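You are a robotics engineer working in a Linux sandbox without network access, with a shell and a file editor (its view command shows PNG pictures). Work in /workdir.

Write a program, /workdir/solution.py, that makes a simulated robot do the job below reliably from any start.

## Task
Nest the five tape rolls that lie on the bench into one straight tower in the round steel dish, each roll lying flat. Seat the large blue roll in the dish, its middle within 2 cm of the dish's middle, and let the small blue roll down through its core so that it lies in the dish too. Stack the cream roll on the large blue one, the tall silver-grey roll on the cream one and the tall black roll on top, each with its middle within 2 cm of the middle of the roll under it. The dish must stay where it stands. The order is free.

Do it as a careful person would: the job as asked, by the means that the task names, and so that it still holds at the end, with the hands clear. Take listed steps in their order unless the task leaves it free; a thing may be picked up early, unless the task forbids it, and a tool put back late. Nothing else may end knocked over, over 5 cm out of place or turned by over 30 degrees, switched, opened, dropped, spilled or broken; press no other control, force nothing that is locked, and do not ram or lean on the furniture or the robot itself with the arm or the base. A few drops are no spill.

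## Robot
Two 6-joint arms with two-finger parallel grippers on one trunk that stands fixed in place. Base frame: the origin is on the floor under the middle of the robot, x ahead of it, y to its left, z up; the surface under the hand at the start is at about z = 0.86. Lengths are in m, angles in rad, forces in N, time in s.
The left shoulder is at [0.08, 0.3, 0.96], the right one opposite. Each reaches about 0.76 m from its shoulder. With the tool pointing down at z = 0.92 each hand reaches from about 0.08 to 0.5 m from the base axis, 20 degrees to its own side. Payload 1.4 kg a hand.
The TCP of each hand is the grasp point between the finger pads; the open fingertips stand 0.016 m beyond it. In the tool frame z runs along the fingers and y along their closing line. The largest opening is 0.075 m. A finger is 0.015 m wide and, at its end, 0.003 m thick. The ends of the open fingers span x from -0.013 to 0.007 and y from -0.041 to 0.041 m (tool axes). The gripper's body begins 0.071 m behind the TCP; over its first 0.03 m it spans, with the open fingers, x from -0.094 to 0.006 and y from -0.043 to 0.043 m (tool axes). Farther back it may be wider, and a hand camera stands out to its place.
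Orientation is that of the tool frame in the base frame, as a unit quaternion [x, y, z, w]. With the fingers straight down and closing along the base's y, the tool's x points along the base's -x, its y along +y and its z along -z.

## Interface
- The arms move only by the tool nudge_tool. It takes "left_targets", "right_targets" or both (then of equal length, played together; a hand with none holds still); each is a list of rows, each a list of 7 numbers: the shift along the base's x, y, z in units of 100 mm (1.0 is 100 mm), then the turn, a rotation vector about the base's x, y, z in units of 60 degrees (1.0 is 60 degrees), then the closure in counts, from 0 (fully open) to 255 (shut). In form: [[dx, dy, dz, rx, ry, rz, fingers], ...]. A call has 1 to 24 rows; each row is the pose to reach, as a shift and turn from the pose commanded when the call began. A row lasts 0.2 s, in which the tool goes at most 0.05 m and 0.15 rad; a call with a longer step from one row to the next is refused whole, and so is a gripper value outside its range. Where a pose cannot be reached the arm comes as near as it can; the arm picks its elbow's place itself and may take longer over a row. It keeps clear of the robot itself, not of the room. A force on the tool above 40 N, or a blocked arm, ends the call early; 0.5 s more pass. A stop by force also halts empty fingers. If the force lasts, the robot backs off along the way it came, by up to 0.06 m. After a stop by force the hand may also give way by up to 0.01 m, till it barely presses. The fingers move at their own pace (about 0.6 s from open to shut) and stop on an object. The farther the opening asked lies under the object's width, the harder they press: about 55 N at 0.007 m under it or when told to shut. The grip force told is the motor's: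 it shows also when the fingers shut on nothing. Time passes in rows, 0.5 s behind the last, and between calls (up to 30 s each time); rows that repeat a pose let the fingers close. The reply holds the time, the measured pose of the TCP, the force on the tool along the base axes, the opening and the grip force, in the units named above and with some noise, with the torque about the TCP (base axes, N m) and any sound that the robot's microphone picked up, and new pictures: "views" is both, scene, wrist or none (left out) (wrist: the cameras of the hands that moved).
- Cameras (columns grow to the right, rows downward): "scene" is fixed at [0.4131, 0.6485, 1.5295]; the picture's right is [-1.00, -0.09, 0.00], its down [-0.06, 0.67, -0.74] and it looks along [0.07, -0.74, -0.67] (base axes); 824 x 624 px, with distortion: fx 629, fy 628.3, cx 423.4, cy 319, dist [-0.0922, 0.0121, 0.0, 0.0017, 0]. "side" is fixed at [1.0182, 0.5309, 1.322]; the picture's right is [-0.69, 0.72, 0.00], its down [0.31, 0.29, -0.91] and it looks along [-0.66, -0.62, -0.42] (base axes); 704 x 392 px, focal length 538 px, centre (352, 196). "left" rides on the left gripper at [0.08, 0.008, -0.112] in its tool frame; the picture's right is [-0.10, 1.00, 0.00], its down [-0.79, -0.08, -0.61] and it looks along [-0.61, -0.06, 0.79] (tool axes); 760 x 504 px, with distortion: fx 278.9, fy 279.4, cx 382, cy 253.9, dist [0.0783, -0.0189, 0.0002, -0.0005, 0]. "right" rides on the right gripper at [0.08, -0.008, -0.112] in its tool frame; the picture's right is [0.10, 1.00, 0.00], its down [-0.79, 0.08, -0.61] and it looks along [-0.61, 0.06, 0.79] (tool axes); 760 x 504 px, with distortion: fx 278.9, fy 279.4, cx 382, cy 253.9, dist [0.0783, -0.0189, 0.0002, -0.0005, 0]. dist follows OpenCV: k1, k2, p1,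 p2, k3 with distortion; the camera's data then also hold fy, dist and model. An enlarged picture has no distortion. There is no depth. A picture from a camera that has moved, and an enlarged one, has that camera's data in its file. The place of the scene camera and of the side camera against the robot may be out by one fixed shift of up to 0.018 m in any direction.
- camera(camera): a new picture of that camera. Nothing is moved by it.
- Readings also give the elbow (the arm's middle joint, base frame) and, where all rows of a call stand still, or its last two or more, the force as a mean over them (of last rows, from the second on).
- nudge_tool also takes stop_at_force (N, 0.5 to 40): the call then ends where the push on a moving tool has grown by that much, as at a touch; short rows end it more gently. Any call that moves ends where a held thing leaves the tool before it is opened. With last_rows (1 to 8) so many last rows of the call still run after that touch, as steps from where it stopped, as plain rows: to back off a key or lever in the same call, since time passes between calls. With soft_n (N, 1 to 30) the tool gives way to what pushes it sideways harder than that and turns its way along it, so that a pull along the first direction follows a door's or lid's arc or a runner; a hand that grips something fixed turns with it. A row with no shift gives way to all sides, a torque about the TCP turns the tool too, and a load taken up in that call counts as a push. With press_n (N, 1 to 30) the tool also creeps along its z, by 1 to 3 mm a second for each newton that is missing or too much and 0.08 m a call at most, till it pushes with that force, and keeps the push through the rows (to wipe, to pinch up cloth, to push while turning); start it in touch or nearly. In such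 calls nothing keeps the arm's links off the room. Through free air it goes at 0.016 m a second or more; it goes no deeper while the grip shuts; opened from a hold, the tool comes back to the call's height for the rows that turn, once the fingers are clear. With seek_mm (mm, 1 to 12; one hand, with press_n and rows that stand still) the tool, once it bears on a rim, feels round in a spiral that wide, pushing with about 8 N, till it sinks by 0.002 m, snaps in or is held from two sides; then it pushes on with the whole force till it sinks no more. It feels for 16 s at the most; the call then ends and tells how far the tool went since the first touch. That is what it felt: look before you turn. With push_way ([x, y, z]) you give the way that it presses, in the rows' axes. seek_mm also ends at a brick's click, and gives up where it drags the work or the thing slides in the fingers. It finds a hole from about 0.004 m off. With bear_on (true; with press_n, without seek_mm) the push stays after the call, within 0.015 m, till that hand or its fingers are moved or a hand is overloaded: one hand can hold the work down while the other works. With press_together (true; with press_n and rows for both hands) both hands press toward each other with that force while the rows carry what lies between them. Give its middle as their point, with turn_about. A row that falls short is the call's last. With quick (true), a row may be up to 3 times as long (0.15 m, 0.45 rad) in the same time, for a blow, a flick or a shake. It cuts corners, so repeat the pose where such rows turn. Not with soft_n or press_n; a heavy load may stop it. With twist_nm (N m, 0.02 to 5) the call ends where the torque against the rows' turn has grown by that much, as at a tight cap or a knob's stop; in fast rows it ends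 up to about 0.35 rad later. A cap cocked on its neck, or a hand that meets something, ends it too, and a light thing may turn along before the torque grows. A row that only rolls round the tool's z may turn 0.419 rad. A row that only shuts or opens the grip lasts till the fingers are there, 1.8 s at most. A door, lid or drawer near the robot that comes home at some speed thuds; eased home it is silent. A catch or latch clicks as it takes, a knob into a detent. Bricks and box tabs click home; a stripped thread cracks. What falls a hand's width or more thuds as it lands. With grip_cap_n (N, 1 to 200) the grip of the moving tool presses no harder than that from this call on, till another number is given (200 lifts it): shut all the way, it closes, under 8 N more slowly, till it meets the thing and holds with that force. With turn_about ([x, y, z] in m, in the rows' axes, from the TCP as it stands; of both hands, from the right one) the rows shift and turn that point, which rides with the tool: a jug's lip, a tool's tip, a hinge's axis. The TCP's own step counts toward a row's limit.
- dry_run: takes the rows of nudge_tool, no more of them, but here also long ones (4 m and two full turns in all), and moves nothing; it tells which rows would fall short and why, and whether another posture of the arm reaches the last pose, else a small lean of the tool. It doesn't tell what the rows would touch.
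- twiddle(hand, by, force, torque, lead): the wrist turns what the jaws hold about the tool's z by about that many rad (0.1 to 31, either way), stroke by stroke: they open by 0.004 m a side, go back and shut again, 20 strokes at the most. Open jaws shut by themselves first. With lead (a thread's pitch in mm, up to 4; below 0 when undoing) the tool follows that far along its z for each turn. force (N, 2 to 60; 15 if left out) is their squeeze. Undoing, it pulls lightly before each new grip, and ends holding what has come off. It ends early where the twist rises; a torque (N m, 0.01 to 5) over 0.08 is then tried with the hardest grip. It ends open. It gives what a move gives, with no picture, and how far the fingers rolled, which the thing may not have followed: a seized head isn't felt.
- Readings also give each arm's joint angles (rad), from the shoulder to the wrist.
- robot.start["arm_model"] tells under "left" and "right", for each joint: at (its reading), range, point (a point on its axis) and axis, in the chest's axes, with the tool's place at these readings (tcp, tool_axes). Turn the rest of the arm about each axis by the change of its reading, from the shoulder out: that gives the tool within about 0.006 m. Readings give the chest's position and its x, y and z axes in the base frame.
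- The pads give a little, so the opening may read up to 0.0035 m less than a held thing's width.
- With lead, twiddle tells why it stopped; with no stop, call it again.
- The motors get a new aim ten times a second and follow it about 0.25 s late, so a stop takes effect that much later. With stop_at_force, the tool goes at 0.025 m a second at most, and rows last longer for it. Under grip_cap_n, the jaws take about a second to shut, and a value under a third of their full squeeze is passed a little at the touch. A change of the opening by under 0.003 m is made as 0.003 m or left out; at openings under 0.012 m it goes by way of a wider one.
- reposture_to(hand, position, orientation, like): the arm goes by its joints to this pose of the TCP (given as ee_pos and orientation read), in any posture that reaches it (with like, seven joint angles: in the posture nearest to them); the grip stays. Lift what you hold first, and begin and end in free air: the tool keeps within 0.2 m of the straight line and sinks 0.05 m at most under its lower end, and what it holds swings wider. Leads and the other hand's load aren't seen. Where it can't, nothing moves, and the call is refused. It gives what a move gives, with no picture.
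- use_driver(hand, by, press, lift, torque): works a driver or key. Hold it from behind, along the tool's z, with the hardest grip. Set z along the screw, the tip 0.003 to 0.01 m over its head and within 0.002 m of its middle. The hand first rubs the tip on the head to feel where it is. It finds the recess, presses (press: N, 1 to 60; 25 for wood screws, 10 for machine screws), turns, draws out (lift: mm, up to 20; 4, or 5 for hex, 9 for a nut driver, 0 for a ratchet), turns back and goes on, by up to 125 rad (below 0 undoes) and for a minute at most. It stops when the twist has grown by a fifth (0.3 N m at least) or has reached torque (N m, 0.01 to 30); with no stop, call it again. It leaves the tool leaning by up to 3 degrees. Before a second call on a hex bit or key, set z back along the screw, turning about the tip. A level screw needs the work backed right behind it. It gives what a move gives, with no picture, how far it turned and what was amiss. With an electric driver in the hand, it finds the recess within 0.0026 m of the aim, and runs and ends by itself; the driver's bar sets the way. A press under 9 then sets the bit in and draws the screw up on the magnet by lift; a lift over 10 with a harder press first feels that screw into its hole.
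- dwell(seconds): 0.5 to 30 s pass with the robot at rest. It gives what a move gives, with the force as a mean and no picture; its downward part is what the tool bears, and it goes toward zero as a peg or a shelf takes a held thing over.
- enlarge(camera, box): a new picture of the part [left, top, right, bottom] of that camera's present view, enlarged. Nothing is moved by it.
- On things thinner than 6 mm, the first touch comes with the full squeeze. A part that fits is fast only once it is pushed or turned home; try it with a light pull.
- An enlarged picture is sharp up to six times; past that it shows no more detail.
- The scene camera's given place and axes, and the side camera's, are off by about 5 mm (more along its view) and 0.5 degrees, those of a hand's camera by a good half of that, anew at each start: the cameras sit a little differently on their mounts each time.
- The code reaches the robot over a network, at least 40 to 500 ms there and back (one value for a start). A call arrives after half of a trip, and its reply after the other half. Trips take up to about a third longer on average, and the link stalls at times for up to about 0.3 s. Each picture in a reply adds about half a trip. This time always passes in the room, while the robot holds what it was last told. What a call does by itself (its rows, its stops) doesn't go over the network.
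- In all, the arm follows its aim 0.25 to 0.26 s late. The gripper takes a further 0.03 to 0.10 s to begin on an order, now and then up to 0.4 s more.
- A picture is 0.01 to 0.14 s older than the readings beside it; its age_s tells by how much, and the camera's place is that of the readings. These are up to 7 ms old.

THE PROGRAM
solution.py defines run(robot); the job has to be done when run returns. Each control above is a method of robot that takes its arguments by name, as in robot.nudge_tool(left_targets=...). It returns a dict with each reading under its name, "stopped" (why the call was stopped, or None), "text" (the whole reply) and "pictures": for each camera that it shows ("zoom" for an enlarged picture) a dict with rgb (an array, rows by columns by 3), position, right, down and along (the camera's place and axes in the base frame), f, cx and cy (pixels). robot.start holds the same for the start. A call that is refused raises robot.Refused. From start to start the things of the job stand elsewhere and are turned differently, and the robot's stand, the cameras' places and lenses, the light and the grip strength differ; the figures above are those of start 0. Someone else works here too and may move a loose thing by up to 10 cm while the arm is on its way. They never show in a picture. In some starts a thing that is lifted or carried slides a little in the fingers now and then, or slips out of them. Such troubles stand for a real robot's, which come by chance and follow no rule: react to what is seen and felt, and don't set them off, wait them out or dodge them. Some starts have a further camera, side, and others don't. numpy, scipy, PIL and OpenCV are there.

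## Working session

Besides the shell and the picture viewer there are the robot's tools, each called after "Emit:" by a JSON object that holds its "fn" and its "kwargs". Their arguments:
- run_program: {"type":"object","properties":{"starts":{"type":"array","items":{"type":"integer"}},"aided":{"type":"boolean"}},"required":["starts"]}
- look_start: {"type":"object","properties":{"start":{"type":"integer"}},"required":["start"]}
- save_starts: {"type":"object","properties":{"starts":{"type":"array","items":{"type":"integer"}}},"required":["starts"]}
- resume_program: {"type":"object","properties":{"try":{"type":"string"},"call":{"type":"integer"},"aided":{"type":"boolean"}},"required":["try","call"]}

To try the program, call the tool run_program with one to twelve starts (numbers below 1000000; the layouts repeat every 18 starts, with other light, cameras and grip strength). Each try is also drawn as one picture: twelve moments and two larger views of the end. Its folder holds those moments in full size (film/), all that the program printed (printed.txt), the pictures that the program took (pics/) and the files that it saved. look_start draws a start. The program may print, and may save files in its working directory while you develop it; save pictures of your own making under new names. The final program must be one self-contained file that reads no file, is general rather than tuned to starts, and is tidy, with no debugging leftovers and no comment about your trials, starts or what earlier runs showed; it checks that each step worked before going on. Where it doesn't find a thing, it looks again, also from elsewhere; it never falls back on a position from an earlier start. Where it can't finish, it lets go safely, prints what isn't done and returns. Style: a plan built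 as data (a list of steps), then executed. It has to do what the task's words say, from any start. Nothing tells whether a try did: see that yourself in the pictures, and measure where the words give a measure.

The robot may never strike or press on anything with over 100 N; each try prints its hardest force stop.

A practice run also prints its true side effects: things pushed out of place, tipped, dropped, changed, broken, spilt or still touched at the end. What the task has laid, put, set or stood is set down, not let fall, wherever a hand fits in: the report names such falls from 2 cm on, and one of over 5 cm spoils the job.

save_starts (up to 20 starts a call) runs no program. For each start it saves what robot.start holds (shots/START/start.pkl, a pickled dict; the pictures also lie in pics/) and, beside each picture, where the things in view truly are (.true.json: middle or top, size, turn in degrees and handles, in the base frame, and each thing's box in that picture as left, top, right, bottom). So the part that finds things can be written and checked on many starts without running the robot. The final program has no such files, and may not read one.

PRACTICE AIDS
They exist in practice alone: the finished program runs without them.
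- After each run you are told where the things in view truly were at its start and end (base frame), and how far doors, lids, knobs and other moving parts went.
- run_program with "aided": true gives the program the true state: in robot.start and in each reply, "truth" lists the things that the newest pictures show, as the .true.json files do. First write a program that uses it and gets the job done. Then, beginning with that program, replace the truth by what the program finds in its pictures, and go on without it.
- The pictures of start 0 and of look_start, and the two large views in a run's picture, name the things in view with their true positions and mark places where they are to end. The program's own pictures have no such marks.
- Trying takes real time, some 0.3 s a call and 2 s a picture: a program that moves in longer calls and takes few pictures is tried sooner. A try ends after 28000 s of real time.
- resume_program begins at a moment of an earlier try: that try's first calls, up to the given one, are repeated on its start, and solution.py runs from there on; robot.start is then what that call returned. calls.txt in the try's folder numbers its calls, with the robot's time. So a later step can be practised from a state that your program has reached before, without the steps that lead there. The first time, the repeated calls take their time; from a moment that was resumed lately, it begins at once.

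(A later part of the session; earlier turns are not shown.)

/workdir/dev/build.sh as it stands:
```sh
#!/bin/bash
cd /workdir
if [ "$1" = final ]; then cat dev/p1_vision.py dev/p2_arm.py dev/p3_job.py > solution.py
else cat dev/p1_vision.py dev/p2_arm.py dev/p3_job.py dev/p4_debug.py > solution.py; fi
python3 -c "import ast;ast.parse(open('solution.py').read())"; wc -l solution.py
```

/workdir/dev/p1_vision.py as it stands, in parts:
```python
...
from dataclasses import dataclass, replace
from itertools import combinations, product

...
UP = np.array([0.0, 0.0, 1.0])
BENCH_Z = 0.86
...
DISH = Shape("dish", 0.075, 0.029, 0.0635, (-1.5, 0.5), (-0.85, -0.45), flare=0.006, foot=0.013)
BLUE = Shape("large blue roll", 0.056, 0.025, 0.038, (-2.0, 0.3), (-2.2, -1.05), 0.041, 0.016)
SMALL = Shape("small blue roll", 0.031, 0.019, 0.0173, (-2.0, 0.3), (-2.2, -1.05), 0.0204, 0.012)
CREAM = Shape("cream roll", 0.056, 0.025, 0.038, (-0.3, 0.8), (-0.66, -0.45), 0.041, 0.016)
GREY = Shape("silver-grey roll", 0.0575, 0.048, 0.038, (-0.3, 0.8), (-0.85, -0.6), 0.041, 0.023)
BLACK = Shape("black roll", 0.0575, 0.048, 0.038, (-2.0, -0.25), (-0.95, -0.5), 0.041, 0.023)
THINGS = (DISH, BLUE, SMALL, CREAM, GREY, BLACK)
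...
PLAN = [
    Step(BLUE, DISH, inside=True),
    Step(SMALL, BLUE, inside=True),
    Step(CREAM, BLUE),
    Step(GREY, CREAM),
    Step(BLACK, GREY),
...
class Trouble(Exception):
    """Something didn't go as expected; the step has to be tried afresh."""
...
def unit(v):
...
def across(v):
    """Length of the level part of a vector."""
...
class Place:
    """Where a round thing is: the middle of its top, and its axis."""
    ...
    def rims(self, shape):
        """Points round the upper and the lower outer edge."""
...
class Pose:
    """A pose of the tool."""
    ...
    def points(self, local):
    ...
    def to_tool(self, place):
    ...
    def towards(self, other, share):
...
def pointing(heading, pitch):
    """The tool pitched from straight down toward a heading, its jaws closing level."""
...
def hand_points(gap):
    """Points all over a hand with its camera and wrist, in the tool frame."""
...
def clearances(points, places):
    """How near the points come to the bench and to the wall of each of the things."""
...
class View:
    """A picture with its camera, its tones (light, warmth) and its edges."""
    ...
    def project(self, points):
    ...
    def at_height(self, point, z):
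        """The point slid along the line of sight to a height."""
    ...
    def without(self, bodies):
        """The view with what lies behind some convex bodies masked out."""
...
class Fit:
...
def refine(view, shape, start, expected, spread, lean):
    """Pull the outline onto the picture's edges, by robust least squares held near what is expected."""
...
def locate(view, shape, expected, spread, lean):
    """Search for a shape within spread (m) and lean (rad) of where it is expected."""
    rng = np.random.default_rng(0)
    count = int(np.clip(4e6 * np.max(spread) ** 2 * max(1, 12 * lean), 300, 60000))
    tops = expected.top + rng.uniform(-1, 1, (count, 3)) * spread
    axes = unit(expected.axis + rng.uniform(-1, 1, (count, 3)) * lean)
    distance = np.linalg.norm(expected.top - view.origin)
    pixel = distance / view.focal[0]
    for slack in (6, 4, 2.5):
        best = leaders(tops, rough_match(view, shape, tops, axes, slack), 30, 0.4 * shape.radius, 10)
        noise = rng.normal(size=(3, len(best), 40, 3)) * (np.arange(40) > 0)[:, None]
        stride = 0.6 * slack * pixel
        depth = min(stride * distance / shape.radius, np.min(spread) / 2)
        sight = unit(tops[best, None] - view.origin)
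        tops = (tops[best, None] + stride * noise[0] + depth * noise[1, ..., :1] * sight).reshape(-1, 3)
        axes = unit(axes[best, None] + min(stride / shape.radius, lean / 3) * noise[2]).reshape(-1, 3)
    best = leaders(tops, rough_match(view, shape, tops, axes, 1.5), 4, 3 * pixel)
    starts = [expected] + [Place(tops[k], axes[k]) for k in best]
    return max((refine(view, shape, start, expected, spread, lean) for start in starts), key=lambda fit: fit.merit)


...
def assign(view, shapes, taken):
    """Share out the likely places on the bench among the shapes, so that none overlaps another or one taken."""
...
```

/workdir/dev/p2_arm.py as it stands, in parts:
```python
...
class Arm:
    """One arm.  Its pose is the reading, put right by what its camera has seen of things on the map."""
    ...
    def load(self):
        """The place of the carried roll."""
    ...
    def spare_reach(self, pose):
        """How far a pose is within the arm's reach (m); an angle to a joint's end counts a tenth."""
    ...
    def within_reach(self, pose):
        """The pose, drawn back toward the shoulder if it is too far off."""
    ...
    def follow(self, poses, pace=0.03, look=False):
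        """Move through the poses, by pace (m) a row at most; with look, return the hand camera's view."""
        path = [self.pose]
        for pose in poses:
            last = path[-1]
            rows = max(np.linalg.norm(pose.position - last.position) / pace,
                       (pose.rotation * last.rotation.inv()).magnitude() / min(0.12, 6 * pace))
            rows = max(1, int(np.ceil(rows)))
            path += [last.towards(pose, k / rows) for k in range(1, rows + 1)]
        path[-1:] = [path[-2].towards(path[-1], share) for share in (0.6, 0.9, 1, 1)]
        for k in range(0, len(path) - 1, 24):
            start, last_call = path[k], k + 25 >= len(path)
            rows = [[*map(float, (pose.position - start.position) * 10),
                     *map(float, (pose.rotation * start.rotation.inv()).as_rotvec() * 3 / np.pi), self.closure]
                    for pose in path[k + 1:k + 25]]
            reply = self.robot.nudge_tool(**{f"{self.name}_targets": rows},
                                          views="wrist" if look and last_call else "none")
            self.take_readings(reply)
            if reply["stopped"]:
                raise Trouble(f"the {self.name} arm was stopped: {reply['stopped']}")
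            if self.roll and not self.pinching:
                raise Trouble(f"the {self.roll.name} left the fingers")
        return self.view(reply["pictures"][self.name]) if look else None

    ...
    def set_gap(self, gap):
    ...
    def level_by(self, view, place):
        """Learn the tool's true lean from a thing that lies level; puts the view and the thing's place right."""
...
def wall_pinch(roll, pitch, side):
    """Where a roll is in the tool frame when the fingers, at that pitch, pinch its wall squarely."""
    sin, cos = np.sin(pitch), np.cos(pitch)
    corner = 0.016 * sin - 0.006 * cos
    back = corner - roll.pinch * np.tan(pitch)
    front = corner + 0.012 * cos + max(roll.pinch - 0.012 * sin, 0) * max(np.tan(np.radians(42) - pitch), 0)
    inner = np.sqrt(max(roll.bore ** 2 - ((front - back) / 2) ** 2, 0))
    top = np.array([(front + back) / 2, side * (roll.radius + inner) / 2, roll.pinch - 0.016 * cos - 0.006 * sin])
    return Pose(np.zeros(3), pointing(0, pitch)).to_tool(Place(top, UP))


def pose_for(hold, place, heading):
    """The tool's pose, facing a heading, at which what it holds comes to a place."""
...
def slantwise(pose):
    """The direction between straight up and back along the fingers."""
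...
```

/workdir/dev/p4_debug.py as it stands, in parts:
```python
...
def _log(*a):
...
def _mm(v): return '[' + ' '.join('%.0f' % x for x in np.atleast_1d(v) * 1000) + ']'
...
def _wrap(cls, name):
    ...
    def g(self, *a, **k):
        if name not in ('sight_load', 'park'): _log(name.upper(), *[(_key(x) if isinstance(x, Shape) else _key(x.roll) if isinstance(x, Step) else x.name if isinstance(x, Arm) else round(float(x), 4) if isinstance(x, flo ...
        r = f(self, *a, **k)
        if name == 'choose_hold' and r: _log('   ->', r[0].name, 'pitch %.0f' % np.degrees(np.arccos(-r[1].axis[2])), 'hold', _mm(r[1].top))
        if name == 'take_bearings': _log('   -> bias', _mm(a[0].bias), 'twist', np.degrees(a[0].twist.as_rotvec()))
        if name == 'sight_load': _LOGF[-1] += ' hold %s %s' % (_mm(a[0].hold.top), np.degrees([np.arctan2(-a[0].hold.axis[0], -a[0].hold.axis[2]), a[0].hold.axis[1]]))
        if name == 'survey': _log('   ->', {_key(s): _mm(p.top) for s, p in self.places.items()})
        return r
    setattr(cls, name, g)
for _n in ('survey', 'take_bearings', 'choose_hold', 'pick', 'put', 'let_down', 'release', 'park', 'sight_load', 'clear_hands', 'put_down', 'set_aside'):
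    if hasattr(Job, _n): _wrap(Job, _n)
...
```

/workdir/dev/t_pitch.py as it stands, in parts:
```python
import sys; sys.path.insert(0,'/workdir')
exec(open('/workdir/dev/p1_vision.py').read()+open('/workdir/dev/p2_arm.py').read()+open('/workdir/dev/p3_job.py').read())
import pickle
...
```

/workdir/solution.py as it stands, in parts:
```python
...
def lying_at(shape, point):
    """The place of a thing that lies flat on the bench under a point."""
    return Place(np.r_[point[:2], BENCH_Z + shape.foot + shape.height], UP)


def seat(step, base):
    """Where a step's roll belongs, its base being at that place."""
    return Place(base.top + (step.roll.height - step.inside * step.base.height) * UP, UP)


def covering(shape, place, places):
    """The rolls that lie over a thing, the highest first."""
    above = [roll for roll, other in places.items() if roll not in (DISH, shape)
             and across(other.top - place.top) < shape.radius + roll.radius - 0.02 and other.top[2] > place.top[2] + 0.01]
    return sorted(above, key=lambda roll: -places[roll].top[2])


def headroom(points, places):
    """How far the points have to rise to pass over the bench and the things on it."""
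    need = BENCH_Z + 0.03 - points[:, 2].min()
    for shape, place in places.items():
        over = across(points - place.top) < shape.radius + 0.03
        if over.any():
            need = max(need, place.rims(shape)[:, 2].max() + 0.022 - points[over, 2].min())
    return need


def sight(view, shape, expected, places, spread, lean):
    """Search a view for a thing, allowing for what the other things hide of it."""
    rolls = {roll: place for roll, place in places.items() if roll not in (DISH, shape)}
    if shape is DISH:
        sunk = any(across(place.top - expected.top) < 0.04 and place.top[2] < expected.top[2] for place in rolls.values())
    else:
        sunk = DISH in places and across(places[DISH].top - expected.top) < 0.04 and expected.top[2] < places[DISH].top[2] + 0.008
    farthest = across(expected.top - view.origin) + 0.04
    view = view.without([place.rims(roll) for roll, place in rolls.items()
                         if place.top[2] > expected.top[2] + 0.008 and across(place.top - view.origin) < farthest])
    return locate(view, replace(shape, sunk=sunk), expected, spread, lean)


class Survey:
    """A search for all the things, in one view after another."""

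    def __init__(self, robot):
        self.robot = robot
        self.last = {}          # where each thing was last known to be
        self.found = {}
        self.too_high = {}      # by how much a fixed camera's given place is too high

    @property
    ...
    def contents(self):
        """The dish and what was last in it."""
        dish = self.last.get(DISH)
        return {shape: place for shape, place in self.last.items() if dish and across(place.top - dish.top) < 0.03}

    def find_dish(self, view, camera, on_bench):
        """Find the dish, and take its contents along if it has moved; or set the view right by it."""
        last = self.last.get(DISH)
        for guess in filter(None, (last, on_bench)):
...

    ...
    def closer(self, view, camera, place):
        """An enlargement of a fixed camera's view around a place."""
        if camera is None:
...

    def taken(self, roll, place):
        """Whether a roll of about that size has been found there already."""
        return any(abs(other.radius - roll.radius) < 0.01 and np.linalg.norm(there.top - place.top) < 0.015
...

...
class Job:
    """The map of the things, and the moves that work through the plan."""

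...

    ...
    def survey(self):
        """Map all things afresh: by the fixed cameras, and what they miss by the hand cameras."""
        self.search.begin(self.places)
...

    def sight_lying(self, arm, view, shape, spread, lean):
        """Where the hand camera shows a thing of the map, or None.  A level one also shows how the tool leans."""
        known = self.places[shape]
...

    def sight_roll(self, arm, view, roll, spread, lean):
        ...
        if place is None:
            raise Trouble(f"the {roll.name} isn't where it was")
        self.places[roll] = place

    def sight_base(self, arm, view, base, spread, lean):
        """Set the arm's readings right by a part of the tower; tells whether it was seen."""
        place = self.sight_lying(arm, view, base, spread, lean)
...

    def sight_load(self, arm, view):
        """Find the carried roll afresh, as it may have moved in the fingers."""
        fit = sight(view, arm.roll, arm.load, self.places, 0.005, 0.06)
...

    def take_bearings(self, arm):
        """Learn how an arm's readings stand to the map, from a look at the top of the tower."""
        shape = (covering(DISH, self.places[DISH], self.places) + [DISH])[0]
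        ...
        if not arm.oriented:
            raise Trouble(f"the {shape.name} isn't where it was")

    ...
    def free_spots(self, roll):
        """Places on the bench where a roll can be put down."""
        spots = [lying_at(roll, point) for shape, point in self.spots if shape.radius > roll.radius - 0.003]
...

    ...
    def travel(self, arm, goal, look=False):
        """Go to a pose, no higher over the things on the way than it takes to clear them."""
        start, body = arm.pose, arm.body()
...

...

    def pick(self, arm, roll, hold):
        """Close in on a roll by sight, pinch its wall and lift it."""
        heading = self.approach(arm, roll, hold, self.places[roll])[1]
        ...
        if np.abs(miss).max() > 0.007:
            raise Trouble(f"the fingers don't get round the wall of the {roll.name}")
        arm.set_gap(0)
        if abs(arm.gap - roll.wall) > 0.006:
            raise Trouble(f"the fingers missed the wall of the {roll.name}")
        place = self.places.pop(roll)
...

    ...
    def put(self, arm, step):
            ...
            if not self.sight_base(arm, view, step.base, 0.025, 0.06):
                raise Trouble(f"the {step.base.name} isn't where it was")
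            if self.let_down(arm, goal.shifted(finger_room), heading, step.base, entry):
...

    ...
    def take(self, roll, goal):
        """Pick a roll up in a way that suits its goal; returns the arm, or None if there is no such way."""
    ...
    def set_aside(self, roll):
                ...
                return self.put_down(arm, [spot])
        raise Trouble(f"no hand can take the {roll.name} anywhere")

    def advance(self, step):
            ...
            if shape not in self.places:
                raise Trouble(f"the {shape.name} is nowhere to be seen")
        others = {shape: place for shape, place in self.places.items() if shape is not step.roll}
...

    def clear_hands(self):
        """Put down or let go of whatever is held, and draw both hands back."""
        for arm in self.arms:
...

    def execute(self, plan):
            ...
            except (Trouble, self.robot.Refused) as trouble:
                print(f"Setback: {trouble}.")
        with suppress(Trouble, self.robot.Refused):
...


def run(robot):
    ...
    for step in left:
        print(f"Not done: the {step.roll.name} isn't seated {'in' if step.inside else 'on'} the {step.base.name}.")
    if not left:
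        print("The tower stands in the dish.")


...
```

```bash
cd /workdir; cp -r dev dev_bak_007; cat > dev/p3_job.py <<'E'


# --------------------------------------------------------------------- the map

def lying_at(shape, point):
    """The place of a thing that lies flat on the bench under a point."""
    return Place(np.r_[point[:2], BENCH_Z + shape.foot + shape.height], UP)


def seat(step, base):
    """Where a step's roll belongs, its base being at that place."""
    return Place(base.top + (step.roll.height - step.inside * step.base.height) * UP, UP)


def covering(shape, place, places):
    """The rolls that lie over a thing, the highest first."""
    above = [roll for roll, other in places.items() if roll not in (DISH, shape)
             and across(other.top - place.top) < shape.radius + roll.radius - 0.015
             and other.top[2] > place.top[2] + 0.004
             and other.top[2] - roll.height + roll.radius * np.sin(other.tilt) > place.top[2] - 0.012]
    return sorted(above, key=lambda roll: -places[roll].top[2])


def headroom(points, places):
    """How far the points have to rise to pass over the bench and the things on it."""
    need = BENCH_Z + 0.03 - points[:, 2].min()
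    for shape, place in places.items():
        over = across(points - place.top) < shape.radius + 0.03
        if over.any():
            need = max(need, place.rims(shape)[:, 2].max() + 0.022 - points[over, 2].min())
    return need


def sight(view, shape, expected, places, spread, lean):
    """Search a view for a thing, allowing for what the other things hide of it."""
    rolls = {roll: place for roll, place in places.items() if roll not in (DISH, shape)}
    if shape is DISH:
        sunk = any(across(place.top - expected.top) < 0.04 and place.top[2] < expected.top[2]
                   for place in rolls.values())
    else:
        dish = places.get(DISH)
        sunk = bool(dish and across(dish.top - expected.top) < 0.04 and expected.top[2] < dish.top[2] + 0.008)
    farthest = across(expected.top - view.origin) + 0.04
    view = view.without([place.rims(roll) for roll, place in rolls.items()
                         if place.top[2] > expected.top[2] + 0.012 and across(place.top - view.origin) < farthest])
    return locate(view, replace(shape, sunk=sunk), expected, spread, lean)


class Survey:
    """A search for all the things, in one view after another."""

    def __init__(self, robot):
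        self.robot = robot
        self.last = {}          # where each thing was last known to be
        self.found = {}
        self.too_high = {}      # by how much a fixed camera's given place is too high

    @property
    def missing(self):
        return [shape for shape in THINGS if shape not in self.found]

    def begin(self, places):
        self.last.update(places)
        self.found = {}

    def search_fixed(self, camera):
        view = View(self.robot.camera(camera=camera)["pictures"][camera])
        if not self.last:
            misses = [place.top[2] - lying_at(shape, place.top).top[2]
                      for shape, place in assign(view, THINGS, {}).items()]
            self.too_high[camera] = np.median(misses or [0])
        view.origin = view.origin - self.too_high.get(camera, self.too_high.get("scene", 0)) * UP
        self.search(view, camera)

    def search(self, view, camera=None):
        """Look for what is missing: where it last was, then flat on the bench, then leaning on something."""
        on_bench = cache(lambda: assign(view, self.missing, self.found))
        self.find_dish(view, camera, self.last.get(DISH)) or self.find_dish(view, camera, on_bench().get(DISH))
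        for roll in self.lost_rolls():
            self.examine(view, camera, roll, self.last.get(roll))
        for roll in self.lost_rolls():
            self.examine(view, camera, roll, on_bench().get(roll))
        for near in (None, DISH):
            for roll in self.lost_rolls():
                if roll in self.last:
                    middle = lying_at(roll, self.last.get(near, self.last[roll]).top).shifted(0.04 * UP)
                    fit = locate(view, roll, middle, np.array([0.12, 0.12, 0.05]), 0.6)
                    self.examine(view, camera, roll, fit.place if fit.colour > 0.5 else None)

    def lost_rolls(self):
        """Goes through the missing rolls, from the highest down; one that is covered counts as found."""
        rolls = [shape for shape in self.missing if shape is not DISH]
        for roll in sorted(rolls, key=lambda roll: -self.last[roll].top[2] if roll in self.last else 0):
            if roll not in self.found:
                yield roll
            for other, place in self.contents().items():
                if other is not DISH and covering(other, place, self.found):
                    self.found.setdefault(other, place)

    def contents(self):
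        """The dish and what was last in it."""
        dish = self.last.get(DISH)
        return {shape: place for shape, place in self.last.items() if dish and across(place.top - dish.top) < 0.03}

    def find_dish(self, view, camera, guess):
        """Find the dish, and take its contents along if it has moved; or set the view right by it."""
        if guess is None:
            return False
        guess, last, contents = lying_at(DISH, guess.top), self.last.get(DISH), self.contents()
        shifted = {shape: place.shifted(guess.top - last.top) for shape, place in contents.items()}
        fit = sight(self.closer(view, camera, guess), DISH, guess, shifted, 0.02, 0.005 if camera else 0.08)
        if fit.sure:
            seen = Place(view.at_height(fit.place.top, guess.top[2]), UP)
            unmoved = last and across(seen.top - last.top) < (0.006 if camera == "scene" else 0.03)
            dish = self.found.setdefault(DISH, last if unmoved else seen)
            view.origin = view.origin + (dish.top - seen.top) * (camera != "scene")
            self.last.update({shape: place.shifted(dish.top - last.top) for shape, place in contents.items()})
        return fit.sure

    def examine(self, view, camera, roll, guess):
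        """Take a close look for a roll at a guessed place."""
        if guess is not None:
            fit = sight(self.closer(view, camera, guess), roll, guess, self.found, 0.02, 0.08)
            if fit.sure and fit.merit > 2 and fit.colour > 0.2 and not self.taken(roll, fit.place):
                self.found[roll] = self.settled(view, roll, fit.place)

    def closer(self, view, camera, place):
        """An enlargement of a fixed camera's view around a place."""
        if camera is None:
            return view
        half = view.size / 7
        middle = np.clip(view.project(place.top), half, view.size - half)
        reply = self.robot.enlarge(camera=camera, box=[int(v) for v in np.r_[middle - half, middle + half]])
        zoomed = View(reply["pictures"]["zoom"], 2, view.bench)
        zoomed.origin = view.origin
        return zoomed

    def taken(self, roll, place):
        """Whether a roll of about that size has been found there already."""
        return any(abs(other.radius - roll.radius) < 0.01 and np.linalg.norm(there.top - place.top) < 0.015
                   for other, there in self.found.items())

    def settled(self, view, roll, place):
        """A level roll is at the height of the bench, or of its place in the tower, if the sighting agrees."""
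        for known in filter(None, (self.contents().get(roll), lying_at(roll, place.top))):
            top = view.at_height(place.top, known.top[2])
            if max(place.tilt, known.tilt) < 0.07 and abs((place.top - top)[2]) < 0.012 and across(top - known.top) < 0.04:
                return Place(top, UP)
        return place


# --------------------------------------------------------------------- the job

PITCHES = np.radians(np.arange(20, 66, 5))
TURNS = np.radians(np.arange(-45, 46, 15))
DETOUR = 0.008      # the effort of putting a roll down on the way
ROUNDS = 24


@dataclass(frozen=True)
class Move:
    """A way to take a roll to a goal: the arm, and where the roll is in its tool frame."""
    effort: float
    goal: Place
    arm: Arm = None
    hold: Place = None


class Job:
    """The map of the things, and the moves that work through the plan."""

    def __init__(self, robot):
        self.robot = robot
        self.arms = [Arm(robot, "left"), Arm(robot, "right")]
        self.places = {}    # where each thing lies; a carried roll isn't in it
        self.search = Survey(robot)
        self.spots = {}     # where each roll first lay on the bench, so that nothing strange does
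        self.setbacks = 0

    def seated(self, step):
        if step.roll not in self.places or step.base not in self.places:
            return False
        place = self.places[step.roll]
        miss = place.top - seat(step, self.places[step.base]).top
        return across(miss) < (0.018 if step.inside else 0.014) and abs(miss[2]) < 0.012 and place.tilt < 0.07

    # ------------------------------------------------------------------ looking

    def survey(self):
        """Map all things afresh: by the fixed cameras, and what they miss by the hand cameras."""
        self.search.begin(self.places)
        for camera in ("scene", "side"):
            if self.search.missing and camera in self.robot.start["pictures"]:
                self.search.search_fixed(camera)
        for arm in self.arms:
            for heading in np.array([0.2, -0.3, -0.8]) * np.sign(arm.base[1]):
                if self.search.missing:
                    position = arm.base + [0.28 * np.cos(heading), 0.28 * np.sin(heading), BENCH_Z + 0.2]
                    self.search.search(self.travel(arm, Pose(position, pointing(heading, 0.45)), look=True))
            self.park(arm)
        self.places = dict(self.search.found)
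        self.spots = {**{shape: place.top for shape, place in self.places.items() if shape is not DISH}, **self.spots}

    def sight_lying(self, arm, view, shape, spread, lean):
        """Where the hand camera shows a thing of the map, or None.  A level one also shows how the tool leans."""
        known = self.places[shape]
        fit = sight(view, shape, known, {**self.places, arm.roll: arm.load} if arm.roll else self.places, spread, lean)
        if not fit.sure:
            return None
        return arm.level_by(view, fit.place) if known.tilt < 0.01 else fit.place

    def sight_roll(self, arm, view, roll, spread, lean):
        """Find a roll of the map afresh.  Its height is the map's, so it sets that of the arm right."""
        place = self.sight_lying(arm, view, roll, spread, lean)
        if place is None:
            raise Trouble(f"the {roll.name} isn't where it was")
        rise = (place.top - self.places[roll].top) * UP
        arm.bias, self.places[roll] = arm.bias + rise, place.shifted(-rise)

    def sight_base(self, arm, view, base, spread, lean):
        """Set the arm's readings right by a part of the tower; tells whether it was seen."""
        place = self.sight_lying(arm, view, base, spread, lean)
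        if place:
            arm.bias = arm.bias + place.top - self.places[base].top
        return place is not None

    def sight_load(self, arm, view):
        """Find the carried roll afresh, as it may have moved in the fingers."""
        fit = sight(view, arm.roll, arm.load, self.places, 0.005, 0.06)
        if fit.edges < 0.75:
            slid = sight(view, arm.roll, arm.load, self.places, 0.015, 0.4)
            if slid.merit > max(1.3 * fit.merit, 2.5):
                fit = slid
        if fit.sure:
            arm.hold = arm.pose.to_tool(fit.place)

    def take_bearings(self, arm):
        """Learn how an arm's readings stand to the map, from a look at the top of the tower."""
        arm.bias, arm.twist = np.zeros(3), Rot.identity()
        shape = (covering(DISH, self.places[DISH], self.places) + [DISH])[0]
        top = self.places[shape].top
        back = 0.09 * unit((arm.base - top) * [1, 1, 0])
        view = self.travel(arm, Pose(top + back + 0.07 * UP, pointing(arm.heading(top), 0.45)), look=True)
        arm.oriented = self.sight_base(arm, view, shape, 0.035, 0.1)
        if not arm.oriented:
            raise Trouble(f"the {shape.name} isn't where it was")

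    # ----------------------------------------------------------------- planning

    def approach(self, arm, roll, hold, place):
        """The easiest way to have a hold on a roll at a place: its effort, and the heading (None if there is none)."""
        hand, options = hand_points(roll.wall + 0.01), [(np.inf, None)]
        others = {shape: other for shape, other in self.places.items() if shape is not roll}
        for turn in TURNS:
            heading = arm.heading(place.top) + turn
            pose = pose_for(hold, place, heading)
            reach = min(arm.spare_reach(pose.shifted(shift)) for shift in (0, 0.02 * UP))
            if reach > 0.003:
                room = clearances(pose.points(hand), others)
                if room.min() > -0.008:
                    strain = 0.5 * max(0.03 - reach, 0) + 0.004 * turn ** 2
                    options.append((strain + np.maximum(0.012 - room, 0).sum(), heading))
        return min(options, key=lambda option: option[0])

    def best_move(self, roll, start, goal):
        """The arm and the hold that serve best at both ends; after setbacks the choice is varied."""
        moves, whim = [], np.random.default_rng(self.setbacks)
        for arm, pitch, side in product(self.arms, PITCHES, (-1, 1)):
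            hold = wall_pinch(roll, pitch, side)
            effort = 0.012 * abs(pitch - 0.5) + 0.25 * max(pitch - 0.8, 0) ** 2 + 0.001 * self.setbacks * whim.random()
            effort += sum(self.approach(arm, roll, hold, place)[0] for place in (start, goal))
            moves.append(Move(effort, goal, arm, hold))
        return min(moves, key=lambda move: move.effort)

    def free_spots(self, roll):
        """Places on the bench where a roll can be put down."""
        spots = [lying_at(roll, point) for shape, point in self.spots.items() if shape.radius > roll.radius - 0.003]
        return [spot for spot in spots if all(across(spot.top - place.top) > roll.radius + shape.radius + 0.003
                                              for shape, place in self.places.items())]

    def route(self, roll, goal):
        """The first move of a roll toward a goal: straight there, or to a spot from where it is easier to take."""
        direct = self.best_move(roll, self.places[roll], goal)
        options = [(direct.effort, direct)]
        for spot in self.free_spots(roll):
            onward = self.best_move(roll, spot, goal).effort + DETOUR
            if onward < direct.effort:
                move = self.best_move(roll, self.places[roll], spot)
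                options.append((move.effort + onward, move))
        return min(options, key=lambda option: option[0])[1]

    # ------------------------------------------------------------------- moving

    def travel(self, arm, goal, look=False):
        """Go to a pose, no higher over the things on the way than it takes to clear them."""
        start, body = arm.pose, arm.body()
        count = 2 + int(across(goal.position - start.position) / 0.02)
        poses = [start.towards(goal, share) for share in np.linspace(0, 1, count)]
        heights = np.array([pose.position[2] + headroom(pose.points(body), self.places) for pose in poses])
        heights[[0, -1]] = np.maximum(heights[[0, -1]], [start.position[2], goal.position[2]])
        heights = (heights - 0.02 * np.abs(np.subtract.outer(range(count), range(count)))).max(1)
        heights = np.minimum(np.maximum.accumulate(heights), np.maximum.accumulate(heights[::-1])[::-1])
        path = [arm.within_reach(pose.shifted((z - pose.position[2]) * UP)) for pose, z in zip(poses, heights)]
        for _ in range(2):
            if arm.pose.position[2] < heights[0] - 0.008:
                arm.follow(path[:1], pace=0.015)
        return arm.follow(path[1:] + [arm.within_reach(goal)], look=look)

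    def park(self, arm):
        rest = Pose(arm.base + [0.19, 0, BENCH_Z + 0.11], pointing(0, 0.2))
        if across(rest.position - arm.pose.position) > 0.04:
            self.travel(arm, rest)

    def heading_for(self, arm, roll, hold, place):
        heading = self.approach(arm, roll, hold, place)[1]
        if heading is None:
            raise Trouble(f"the {arm.name} hand can't reach there with its hold on the {roll.name}")
        return heading

    def line_up(self, arm, roll, hold, heading, height, slack):
        """Steer the open fingers by sight to a height over their hold on a roll; returns what is left to go."""
        for _ in range(6):
            view = arm.move(pose_for(hold, self.places[roll], heading).shifted(height * UP))
            self.sight_roll(arm, view, roll, 0.008, 0.04)
            miss = pose_for(hold, self.places[roll], heading).position + height * UP - arm.pose.position
            if across(miss) < slack and abs(miss[2]) < slack + 0.2 * height or not height and miss[2] < -0.012 < _ - 2:
                break
        return miss

    def pick(self, arm, roll, hold):
        """Close in on a roll by sight, pinch its wall and lift it."""
        if not arm.oriented:
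            self.take_bearings(arm)
        pose = pose_for(hold, self.places[roll], self.heading_for(arm, roll, hold, self.places[roll]))
        arm.set_gap(roll.wall + (0.012 if across(self.places[roll].top - self.places[DISH].top) < 0.02 else 0.02))
        self.sight_roll(arm, self.travel(arm, pose.shifted(0.065 * slantwise(pose)), look=True), roll, 0.025, 0.08)
        heading = self.heading_for(arm, roll, hold, self.places[roll])
        for height, slack, tries in ((roll.pinch + 0.016, 0.005, 5), (0.0, 0.003, 4)):
            for _ in range(tries):
                view = arm.move(pose_for(hold, self.places[roll], heading).shifted(height * UP))
                self.sight_roll(arm, view, roll, 0.008, 0.04)
                miss = pose_for(hold, self.places[roll], heading).position + height * UP - arm.pose.position
                if across(miss) < slack and abs(miss[2]) < slack + 0.2 * height:
                    break
            if across(miss) > slack + 0.004 or abs(miss[2]) > 0.006 + height:
                raise Trouble(f"the fingers don't get round the wall of the {roll.name}")
        arm.set_gap(0)
        if not -0.005 < arm.gap - roll.wall < 0.012:
            raise Trouble(f"the fingers missed the wall of the {roll.name}")
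        arm.roll, arm.hold = roll, arm.pose.to_tool(self.places.pop(roll))
        self.sight_load(arm, arm.move(arm.pose.shifted(0.04 * UP)))

    def let_down(self, arm, goal, heading, into=None):
        """Lower the roll to a goal by short moves, aimed by sight till it is into its base; tells if it got there."""
        entry, slack = (into.height, 0.0025) if into else (0.0, 0.005)
        pressed = 0.0
        for _ in range(24):
            miss, before = arm.load.top - goal.top, arm.pose.position[2]
            height = miss[2]
            if height < 0.001 or (height < 0.005 and pressed > 0.008):
                return across(miss) < 0.009
            if pressed > 0.028:
                break
            if across(miss) < slack or height < entry:
                drop = min(0.013, height + 0.002)
            else:
                drop = max(height - entry - 0.022 - 0.4 * across(miss), 0)
            view = arm.move(pose_for(arm.hold, goal.shifted((height - drop) * UP), heading), pace=0.008)
            pressed = max(pressed + drop - (before - arm.pose.position[2]), 0)
            if arm.load.top[2] > goal.top[2] + entry - 0.003:
                self.sight_load(arm, view)
            if into and arm.load.top[2] > goal.top[2] + entry + 0.005:
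                self.sight_base(arm, view, into, 0.005, 0.03)
        return False

    def release(self, arm, goal, play):
        """Open the fingers by some play and draw them out of the roll."""
        roll = arm.roll
        self.places[roll], arm.roll = Place(np.r_[arm.load.top[:2], goal.top[2]], UP), None
        arm.set_gap(arm.gap + play)
        arm.follow([arm.within_reach(arm.pose.shifted((roll.pinch + 0.03) * UP))], pace=0.008)

    def put(self, arm, step):
        """Carry the roll to beside its base for a look at that, let it down onto its seat and let go."""
        goal, into = seat(step, self.places[step.base]), step.base if step.inside else None
        for _ in range(3):
            heading = self.heading_for(arm, arm.roll, arm.hold, goal)
            outward = np.sign(arm.hold.top[1]) * pointing(heading, 0).apply([0, 1, 0])
            beside = goal.shifted(0.06 * outward + (0.04 + step.inside * step.base.height) * UP)
            view = self.travel(arm, pose_for(arm.hold, beside, heading), look=True)
            self.sight_load(arm, view)
            if not self.sight_base(arm, view, step.base, 0.02, 0.06):
                raise Trouble(f"the {step.base.name} isn't where it was")
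            if self.let_down(arm, goal.shifted(0.0025 * step.inside * outward), heading, into):
                return self.release(arm, goal, 0.007 if into else 0.014)
        raise Trouble(f"the {step.roll.name} doesn't go down onto its seat")

    def put_down(self, arm, spots):
        """Set the carried roll down on the bench, at the easiest of some spots."""
        options = [(*self.approach(arm, arm.roll, arm.hold, spot), spot) for spot in spots]
        _, heading, spot = min(options, key=lambda option: option[0] + 0.01 * across(option[2].top - arm.load.top))
        heading = arm.heading(spot.top) if heading is None else heading
        self.sight_load(arm, self.travel(arm, pose_for(arm.hold, spot.shifted(0.035 * UP), heading), look=True))
        self.let_down(arm, spot.shifted(-0.005 * UP), heading)
        self.release(arm, spot, 0.014)

    # ------------------------------------------------------------ the whole job

    def advance(self, step):
        """Make one move toward a step: seat its roll, pass it nearer, or take away a roll that is in its way."""
        for shape in (DISH, step.base, step.roll):
            if shape not in self.places:
                raise Trouble(f"the {shape.name} is nowhere to be seen")
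        goal = seat(step, self.places[step.base])
        others = {shape: place for shape, place in self.places.items() if shape is not step.roll}
        in_the_way = [roll for shape in (step.roll, step.base) for roll in covering(shape, self.places[shape], others)]
        if in_the_way:
            roll = in_the_way[0]
            moves = [self.best_move(roll, self.places[roll], spot) for spot in self.free_spots(roll)]
            move = min(moves + [Move(np.inf, goal)], key=lambda move: move.effort)
        else:
            roll, move = step.roll, self.route(step.roll, goal)
        if move.effort == np.inf:
            raise Trouble(f"no hand can take the {roll.name} anywhere")
        self.pick(move.arm, roll, move.hold)
        if move.goal is goal:
            self.put(move.arm, step)
        else:
            self.put_down(move.arm, [move.goal])

    def clear_hands(self):
        """Put down or let go of whatever is held, and draw both hands back."""
        for arm in self.arms:
            if arm.roll and arm.pinching:
                self.put_down(arm, self.free_spots(arm.roll) or [lying_at(arm.roll, arm.load.top)])
            if arm.roll:
                self.places[arm.roll], arm.roll = lying_at(arm.roll, arm.load.top), None
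            if arm.closure == 255:
                arm.set_gap(arm.gap + 0.012)
            self.park(arm)

    def execute(self, plan):
        """Work through the plan, with a fresh survey before each move and at the end; returns the steps left."""
        for _ in range(ROUNDS):
            try:
                self.clear_hands()
                self.survey()
                left = [step for step in plan if not self.seated(step)]
                if not left:
                    return []
                self.advance(left[0])
            except (Trouble, self.robot.Refused) as trouble:
                print(f"Setback: {trouble}.")
                self.setbacks += 1
        with suppress(Trouble, self.robot.Refused):
            self.clear_hands()
            self.survey()
        return [step for step in plan if not self.seated(step)]


def run(robot):
    left = Job(robot).execute(PLAN)
    for step in left:
        print(f"Not done: the {step.roll.name} isn't seated {'in' if step.inside else 'on'} the {step.base.name}.")
    if not left:
        print("The tower stands in the dish.")
E
python3 - <<'E'
import re
p='/workdir/dev/p3_job.py'; s=open(p).read()
a=s.index('    def line_up('); b=s.index('    def pick(')
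s=s[:a]+s[b:]
open(p,'w').write(s)
p='/workdir/dev/p1_vision.py'; s=open(p).read()
s=s.replace("from itertools import","from functools import cache\nfrom itertools import")
s=s.replace("""    return max((refine(view, shape, start, expected, spread, lean) for start in starts), key=lambda fit: fit.merit)
""","""    fits = [refine(view, shape, start, expected, spread, lean) for start in starts]
    near = [fit for fit in fits if (np.abs(fit.place.top - expected.top) < 1.5 * spread + 0.004).all()]
    return max(near + [Fit(expected, 0.0, 0.0, 0.0)], key=lambda fit: fit.merit)
""")
open(p,'w').write(s)
p='/workdir/dev/p2_arm.py'; s=open(p).read()
s=s.replace("""    corner = 0.016 * sin - 0.006 * cos
    back = corner - roll.pinch * np.tan(pitch)
    front = corner + 0.012 * cos + max(roll.pinch - 0.012 * sin, 0) * max(np.tan(np.radians(42) - pitch), 0)
""","""    depth = min(roll.pinch, 0.024 / np.tan(pitch))
    corner = 0.016 * sin - 0.006 * cos
    back = corner - depth * np.tan(pitch)
    front = corner + 0.012 * cos + max(depth - 0.012 * sin, 0) * max(np.tan(np.radians(42) - pitch), 0)
""").replace("side * (roll.radius + inner) / 2, roll.pinch - 0.016","side * (roll.radius + inner) / 2, depth - 0.016")
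open(p,'w').write(s)
p='/workdir/dev/p4_debug.py'; s=open(p).read()
s=s.replace("if name == 'choose_hold' and r: _log('   ->', r[0].name, 'pitch %.0f' % np.degrees(np.arccos(-r[1].axis[2])), 'hold', _mm(r[1].top))","if name == 'route' and r.arm: _log('   ->', r.arm.name, 'pitch %.0f' % np.degrees(np.arccos(-r.hold.axis[2])), 'hold', _mm(r.hold.top), 'effort', _mm(r.effort), 'to', _mm(r.goal.top))")
s=s.replace("'choose_hold', 'pick'","'route', 'pick'")
open(p,'w').write(s)
E
python3 --version
cat > dev/t_plan.py <<'E'
exec(open('dev/p1_vision.py').read()+open('dev/p2_arm.py').read()+open('dev/p3_job.py').read())
import pickle,json,time,types
order=[BLUE,DISH,SMALL,CREAM,GREY,BLACK]
for s in range(18):
    d=pickle.load(open(f'shots/{s}/start.pkl','rb')); T=json.load(open(f'shots/{s}/pics/000_scene.true.json'))['things']
    j=Job(types.SimpleNamespace(start=d)); j.places={sh:lying_at(sh,np.array(t['centre'])) for sh,t in zip(order,T)}
    j.spots={sh:p.top for sh,p in j.places.items() if sh is not DISH}
    line='%2d'%s; t0=time.time()
    for st in PLAN:
        goal=seat(st,j.places[st.base]); line+=' |'
        for k in range(3):
            m=j.route(st.roll,goal)
            line+=' %s%2.0f%s e%2.0f'%(m.arm.name[0],np.degrees(np.arccos(-m.hold.axis[2])),'-+'[int(m.hold.top[1]>0)],m.effort*1e3)
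            j.places[st.roll]=m.goal
            if m.goal is goal: break
    print(line,'%.1f'%(time.time()-t0))
E
python3 dev/t_plan.py
```

```text
Python 3.13.15
 0 | r40- e16 | r40- e22 | l30- e12 | l30- e 1 | r50- e 7 4.0
 1 | l30- e14 | l50- e27 | l30+ e12 | l30- e 1 | r30- e 0 l30- e 1 6.3
 2 | l35+ e16 | r45+ e23 | l30- e12 | l35+ e 2 | r50- e 7 4.1
 3 | r45+ e18 | r45- e23 | l30- e12 | l40- e 3 | r55- e14 4.5
 4 | r30+ e14 | r30+ e21 | l30- e12 | l30- e 0 | r35- e 2 4.3
 5 | r35+ e15 | r40- e22 | l35+ e13 | l40- e 2 | r45- e 6 4.0
 6 | l35- e16 | l30+ e21 | l30+ e12 | l30- e 1 | r30- e 0 l40- e 2 6.2
 7 | r30- e14 | r30- e21 | l30- e12 | l35- e 2 | r45- e 3 4.0
 8 | r30- e14 | r35+ e22 | l30- e12 | l35- e 2 | r40- e 3 4.1
 9 | r30+ e14 | r30- e21 | l30+ e12 | l30- e 0 | r45- e 3 4.2
10 | l45+ e18 | r50- e26 | l30+ e12 | l30- e 0 | r45- e 4 l45- e 5 6.2
11 | r30- e14 | r40- e23 | l40- e14 | l45- e 3 | r40- e 3 4.0
12 | r30- e14 | r35- e22 | l30+ e12 | l30- e 0 | r35- e 2 4.3
13 | r30- e14 | r30+ e21 | l30+ e12 | l30- e 0 | r35- e 2 4.8
14 | r45- e21 | r50- e27 | l30- e12 | l40- e 3 | r55- e20 5.5
15 | r30+ e14 | r50+ e26 | l30+ e12 | l30- e 0 | r50- e 6 5.0
16 | r30- e14 | r30+ e21 | l30+ e12 | l30- e 0 | r35- e 2 5.0
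17 | r30+ e14 | r40- e22 | l30- e12 | l30- e 1 | r40- e 2 5.0
```

```bash
cd /workdir; python3 - <<'E'
p='/workdir/dev/p3_job.py'; s=open(p).read()
s=s.replace("""                arm.set_gap(arm.gap + 0.012)
            self.park(arm)
""","""                arm.set_gap(arm.gap + 0.012)
            if arm.pose.position[2] < BENCH_Z + 0.07:
                arm.follow([arm.within_reach(arm.pose.shifted(0.07 * UP))], pace=0.015)
            self.park(arm)
""")
open(p,'w').write(s)
E
dev/build.sh
```

```text
1154 solution.py
```

Emit:
{"fn": "run_program", "kwargs": {"starts": [1,4,14], "aided": true}}

```text
start 1: the program ran to its end; ended at 406 s after 179 calls; force stops 0; side effects: none; picture: runs/008_start1/film.png
truly, at the start (base frame, m): masking tape middle [0.477, -0.072, 0.872], turned -84.0 degrees; screw dish middle [0.518, 0.163, 0.881], turned -17.0 degrees; insulating tape middle [0.618, -0.034, 0.869], turned -98.0 degrees; masking tape middle [0.475, 0.326, 0.872], turned -4.0 degrees; duct tape middle [0.61, 0.38, 0.884], turned -90.0 degrees; duct tape middle [0.517, -0.343, 0.884], turned 82.0 degrees; drive pulley middle [0.7, 0.235, 0.867], turned -90.0 degrees; felt oil applicator middle [0.48, -0.61, 0.886], turned -90.0 degrees; brass gear middle [0.73, 0.29, 0.866], turned -90.0 degrees; sponge middle [0.71, 0.43, 0.876]; stripped tape transport middle [0.715, 0.15, 0.868], turned -87.0 degrees; input selector middle [0.725, -0.47, 0.891], turned to -55.0 degrees (shut -55.0, open 55.0); nylon pinion middle [0.76, 0.225, 0.866], turned -90.0 degrees; flat screwdriver middle [0.675, -0.58, 0.875], turned -87.0 degrees; 3 x 6 mm tapping screw middle [0.708, 0.064, 0.862], turned -98.0 degrees; 3 x 8 mm tapping screw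 middle [0.702, 0.052, 0.862], turned 169.0 degrees
truly, at the end (base frame, m): masking tape middle [0.516, 0.158, 0.886], turned -87.0 degrees; screw dish middle [0.518, 0.163, 0.881], turned -17.0 degrees; insulating tape middle [0.511, 0.162, 0.883], turned -78.0 degrees; masking tape middle [0.52, 0.155, 0.911], turned -40.0 degrees; duct tape middle [0.518, 0.158, 0.948], turned -98.0 degrees; duct tape middle [0.516, 0.157, 0.996], turned 176.0 degrees; felt oil applicator middle [0.48, -0.61, 0.886], turned -90.0 degrees
truly, parts that move: input selector turns from -55 (shut) to 55 (open) degrees: -55 at the start, -55 to -55 on the way, -55 at the end; volume knob turns from -135 (shut) to 135 (open) degrees: -135 at the start, -135 to -135 on the way, -135 at the end; bath start key slides from 0 (shut) to 2 (open) mm: -0 at the start, -0 to -0 on the way, -0 at the end; bath timer turns from -45 (shut) to 45 (open) degrees: 0 at the start, 0 to 0 on the way, 0 at the end
Setback: the left arm was stopped: stopped in row 5 (left hand): the held thing left the tool; the commanded pose is now the measured one.
The tower stands in the dish.

start 4: the program ran to its end; ended at 289 s after 126 calls; force stops 0; side effects: none; picture: runs/008_start4/film.png
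truly, at the start (base frame, m): masking tape middle [0.36, -0.114, 0.872], turned 160.0 degrees; screw dish middle [0.44, 0.05, 0.881], turned -90.0 degrees; insulating tape middle [0.553, -0.097, 0.869], turned -160.0 degrees; masking tape middle [0.415, 0.254, 0.872], turned -17.0 degrees; duct tape middle [0.457, 0.416, 0.884], turned 171.0 degrees; duct tape middle [0.568, -0.252, 0.884], turned -127.0 degrees; sponge middle [0.61, 0.38, 0.876]; drive pulley middle [0.6, 0.185, 0.867], turned -90.0 degrees; brass gear middle [0.63, 0.24, 0.866], turned -90.0 degrees; nylon pinion middle [0.66, 0.175, 0.866], turned -90.0 degrees; stripped tape transport middle [0.615, 0.1, 0.868], turned -87.0 degrees; 3 x 10 mm flange screw middle [0.635, -0.123, 0.863], turned 41.0 degrees; 3 x 8 mm tapping screw middle [0.644, -0.13, 0.862], turned -37.0 degrees; push rivet middle [0.624, -0.094, 0.863], turned -37.0 degrees; 2.5 x 4 mm tapping screw middle [0.631, -0.099, 0.863], turned -90.0 degrees; 2.5 x 4 mm tapping screw middle [0.624, -0.09, 0.863], turned -90.0 degrees
truly, at the end (base frame, m): masking tape middle [0.441, 0.047, 0.886], turned 173.0 degrees; screw dish middle [0.44, 0.05, 0.881], turned -90.0 degrees; insulating tape middle [0.441, 0.05, 0.883], turned -150.0 degrees; masking tape middle [0.438, 0.044, 0.911], turned -33.0 degrees; duct tape middle [0.437, 0.043, 0.948], turned 119.0 degrees; duct tape middle [0.43, 0.038, 0.996], turned -68.0 degrees; drive pulley middle [0.6, 0.185, 0.867], turned -90.0 degrees; felt oil applicator middle [0.38, -0.66, 0.886], turned -90.0 degrees; sponge middle [0.61, 0.38, 0.876]; brass gear middle [0.63, 0.24, 0.866], turned -90.0 degrees; wire basket middle [0.435, 0.64, 0.897], turned -90.0 degrees; drip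 tray middle [0.435, 0.64, 0.868], turned -90.0 degrees; stripped tape transport middle [0.615, 0.1, 0.868], turned -87.0 degrees; 3 x 10 mm flange screw middle [0.635, -0.123, 0.863], turned 41.0 degrees; push rivet middle [0.624, -0.094, 0.863], turned -37.0 degrees
truly, parts that move: input selector turns from -55 (shut) to 55 (open) degrees: -55 at the start, -55 to -55 on the way, -55 at the end; bath start key slides from 0 (shut) to 2 (open) mm: -0 at the start, -0 to -0 on the way, -0 at the end; bath timer turns from -45 (shut) to 45 (open) degrees: 0 at the start, 0 to 0 on the way, 0 at the end; bath lid turns from 0 (shut) to 100 (open) degrees: -0 at the start, -0 to -0 on the way, -0 at the end
The tower stands in the dish.

start 14: the program ran to its end; ended at 338 s after 161 calls; force stops 0; side effects: none; picture: runs/008_start14/film.png
truly, at the start (base frame, m): masking tape middle [0.523, -0.142, 0.872], turned -132.0 degrees; screw dish middle [0.564, 0.087, 0.881], turned 41.0 degrees; insulating tape middle [0.693, -0.155, 0.869], turned -63.0 degrees; masking tape middle [0.508, 0.271, 0.872], turned 7.0 degrees; duct tape middle [0.66, 0.33, 0.884], turned -90.0 degrees; duct tape middle [0.713, -0.306, 0.884], turned -147.0 degrees; sponge middle [0.76, 0.38, 0.876]; drive pulley middle [0.75, 0.185, 0.867], turned -90.0 degrees; felt oil applicator middle [0.53, -0.66, 0.886], turned -90.0 degrees; wire basket middle [0.585, 0.64, 0.897], turned -90.0 degrees; brass gear middle [0.78, 0.24, 0.866], turned -90.0 degrees; drip tray middle [0.585, 0.64, 0.868], turned -90.0 degrees; stripped tape transport middle [0.765, 0.1, 0.868], turned -87.0 degrees; 3 x 10 mm flange screw middle [0.785, -0.123, 0.863], turned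 41.0 degrees; 3 x 8 mm tapping screw middle [0.767, -0.084, 0.862], turned 15.0 degrees; push rivet middle [0.774, -0.094, 0.863], turned -37.0 degrees
truly, at the end (base frame, m): masking tape middle [0.563, 0.087, 0.886], turned -131.0 degrees; screw dish middle [0.564, 0.087, 0.881], turned 41.0 degrees; insulating tape middle [0.569, 0.091, 0.883], turned -31.0 degrees; masking tape middle [0.563, 0.086, 0.911], turned -27.0 degrees; duct tape middle [0.563, 0.084, 0.948], turned -117.0 degrees; duct tape middle [0.563, 0.087, 0.996], turned -94.0 degrees
truly, parts that move: input selector turns from -55 (shut) to 55 (open) degrees: -55 at the start, -55 to -55 on the way, -55 at the end; bath start key slides from 0 (shut) to 2 (open) mm: -0 at the start, -0 to -0 on the way, -0 at the end; outer nylon roller turns from 0 (shut) to 360 (open) degrees: 0 at the start, 0 to 0 on the way, 0 at the end
Setback: the right hand can't reach there with its hold on the small blue roll.
The tower stands in the dish.
```

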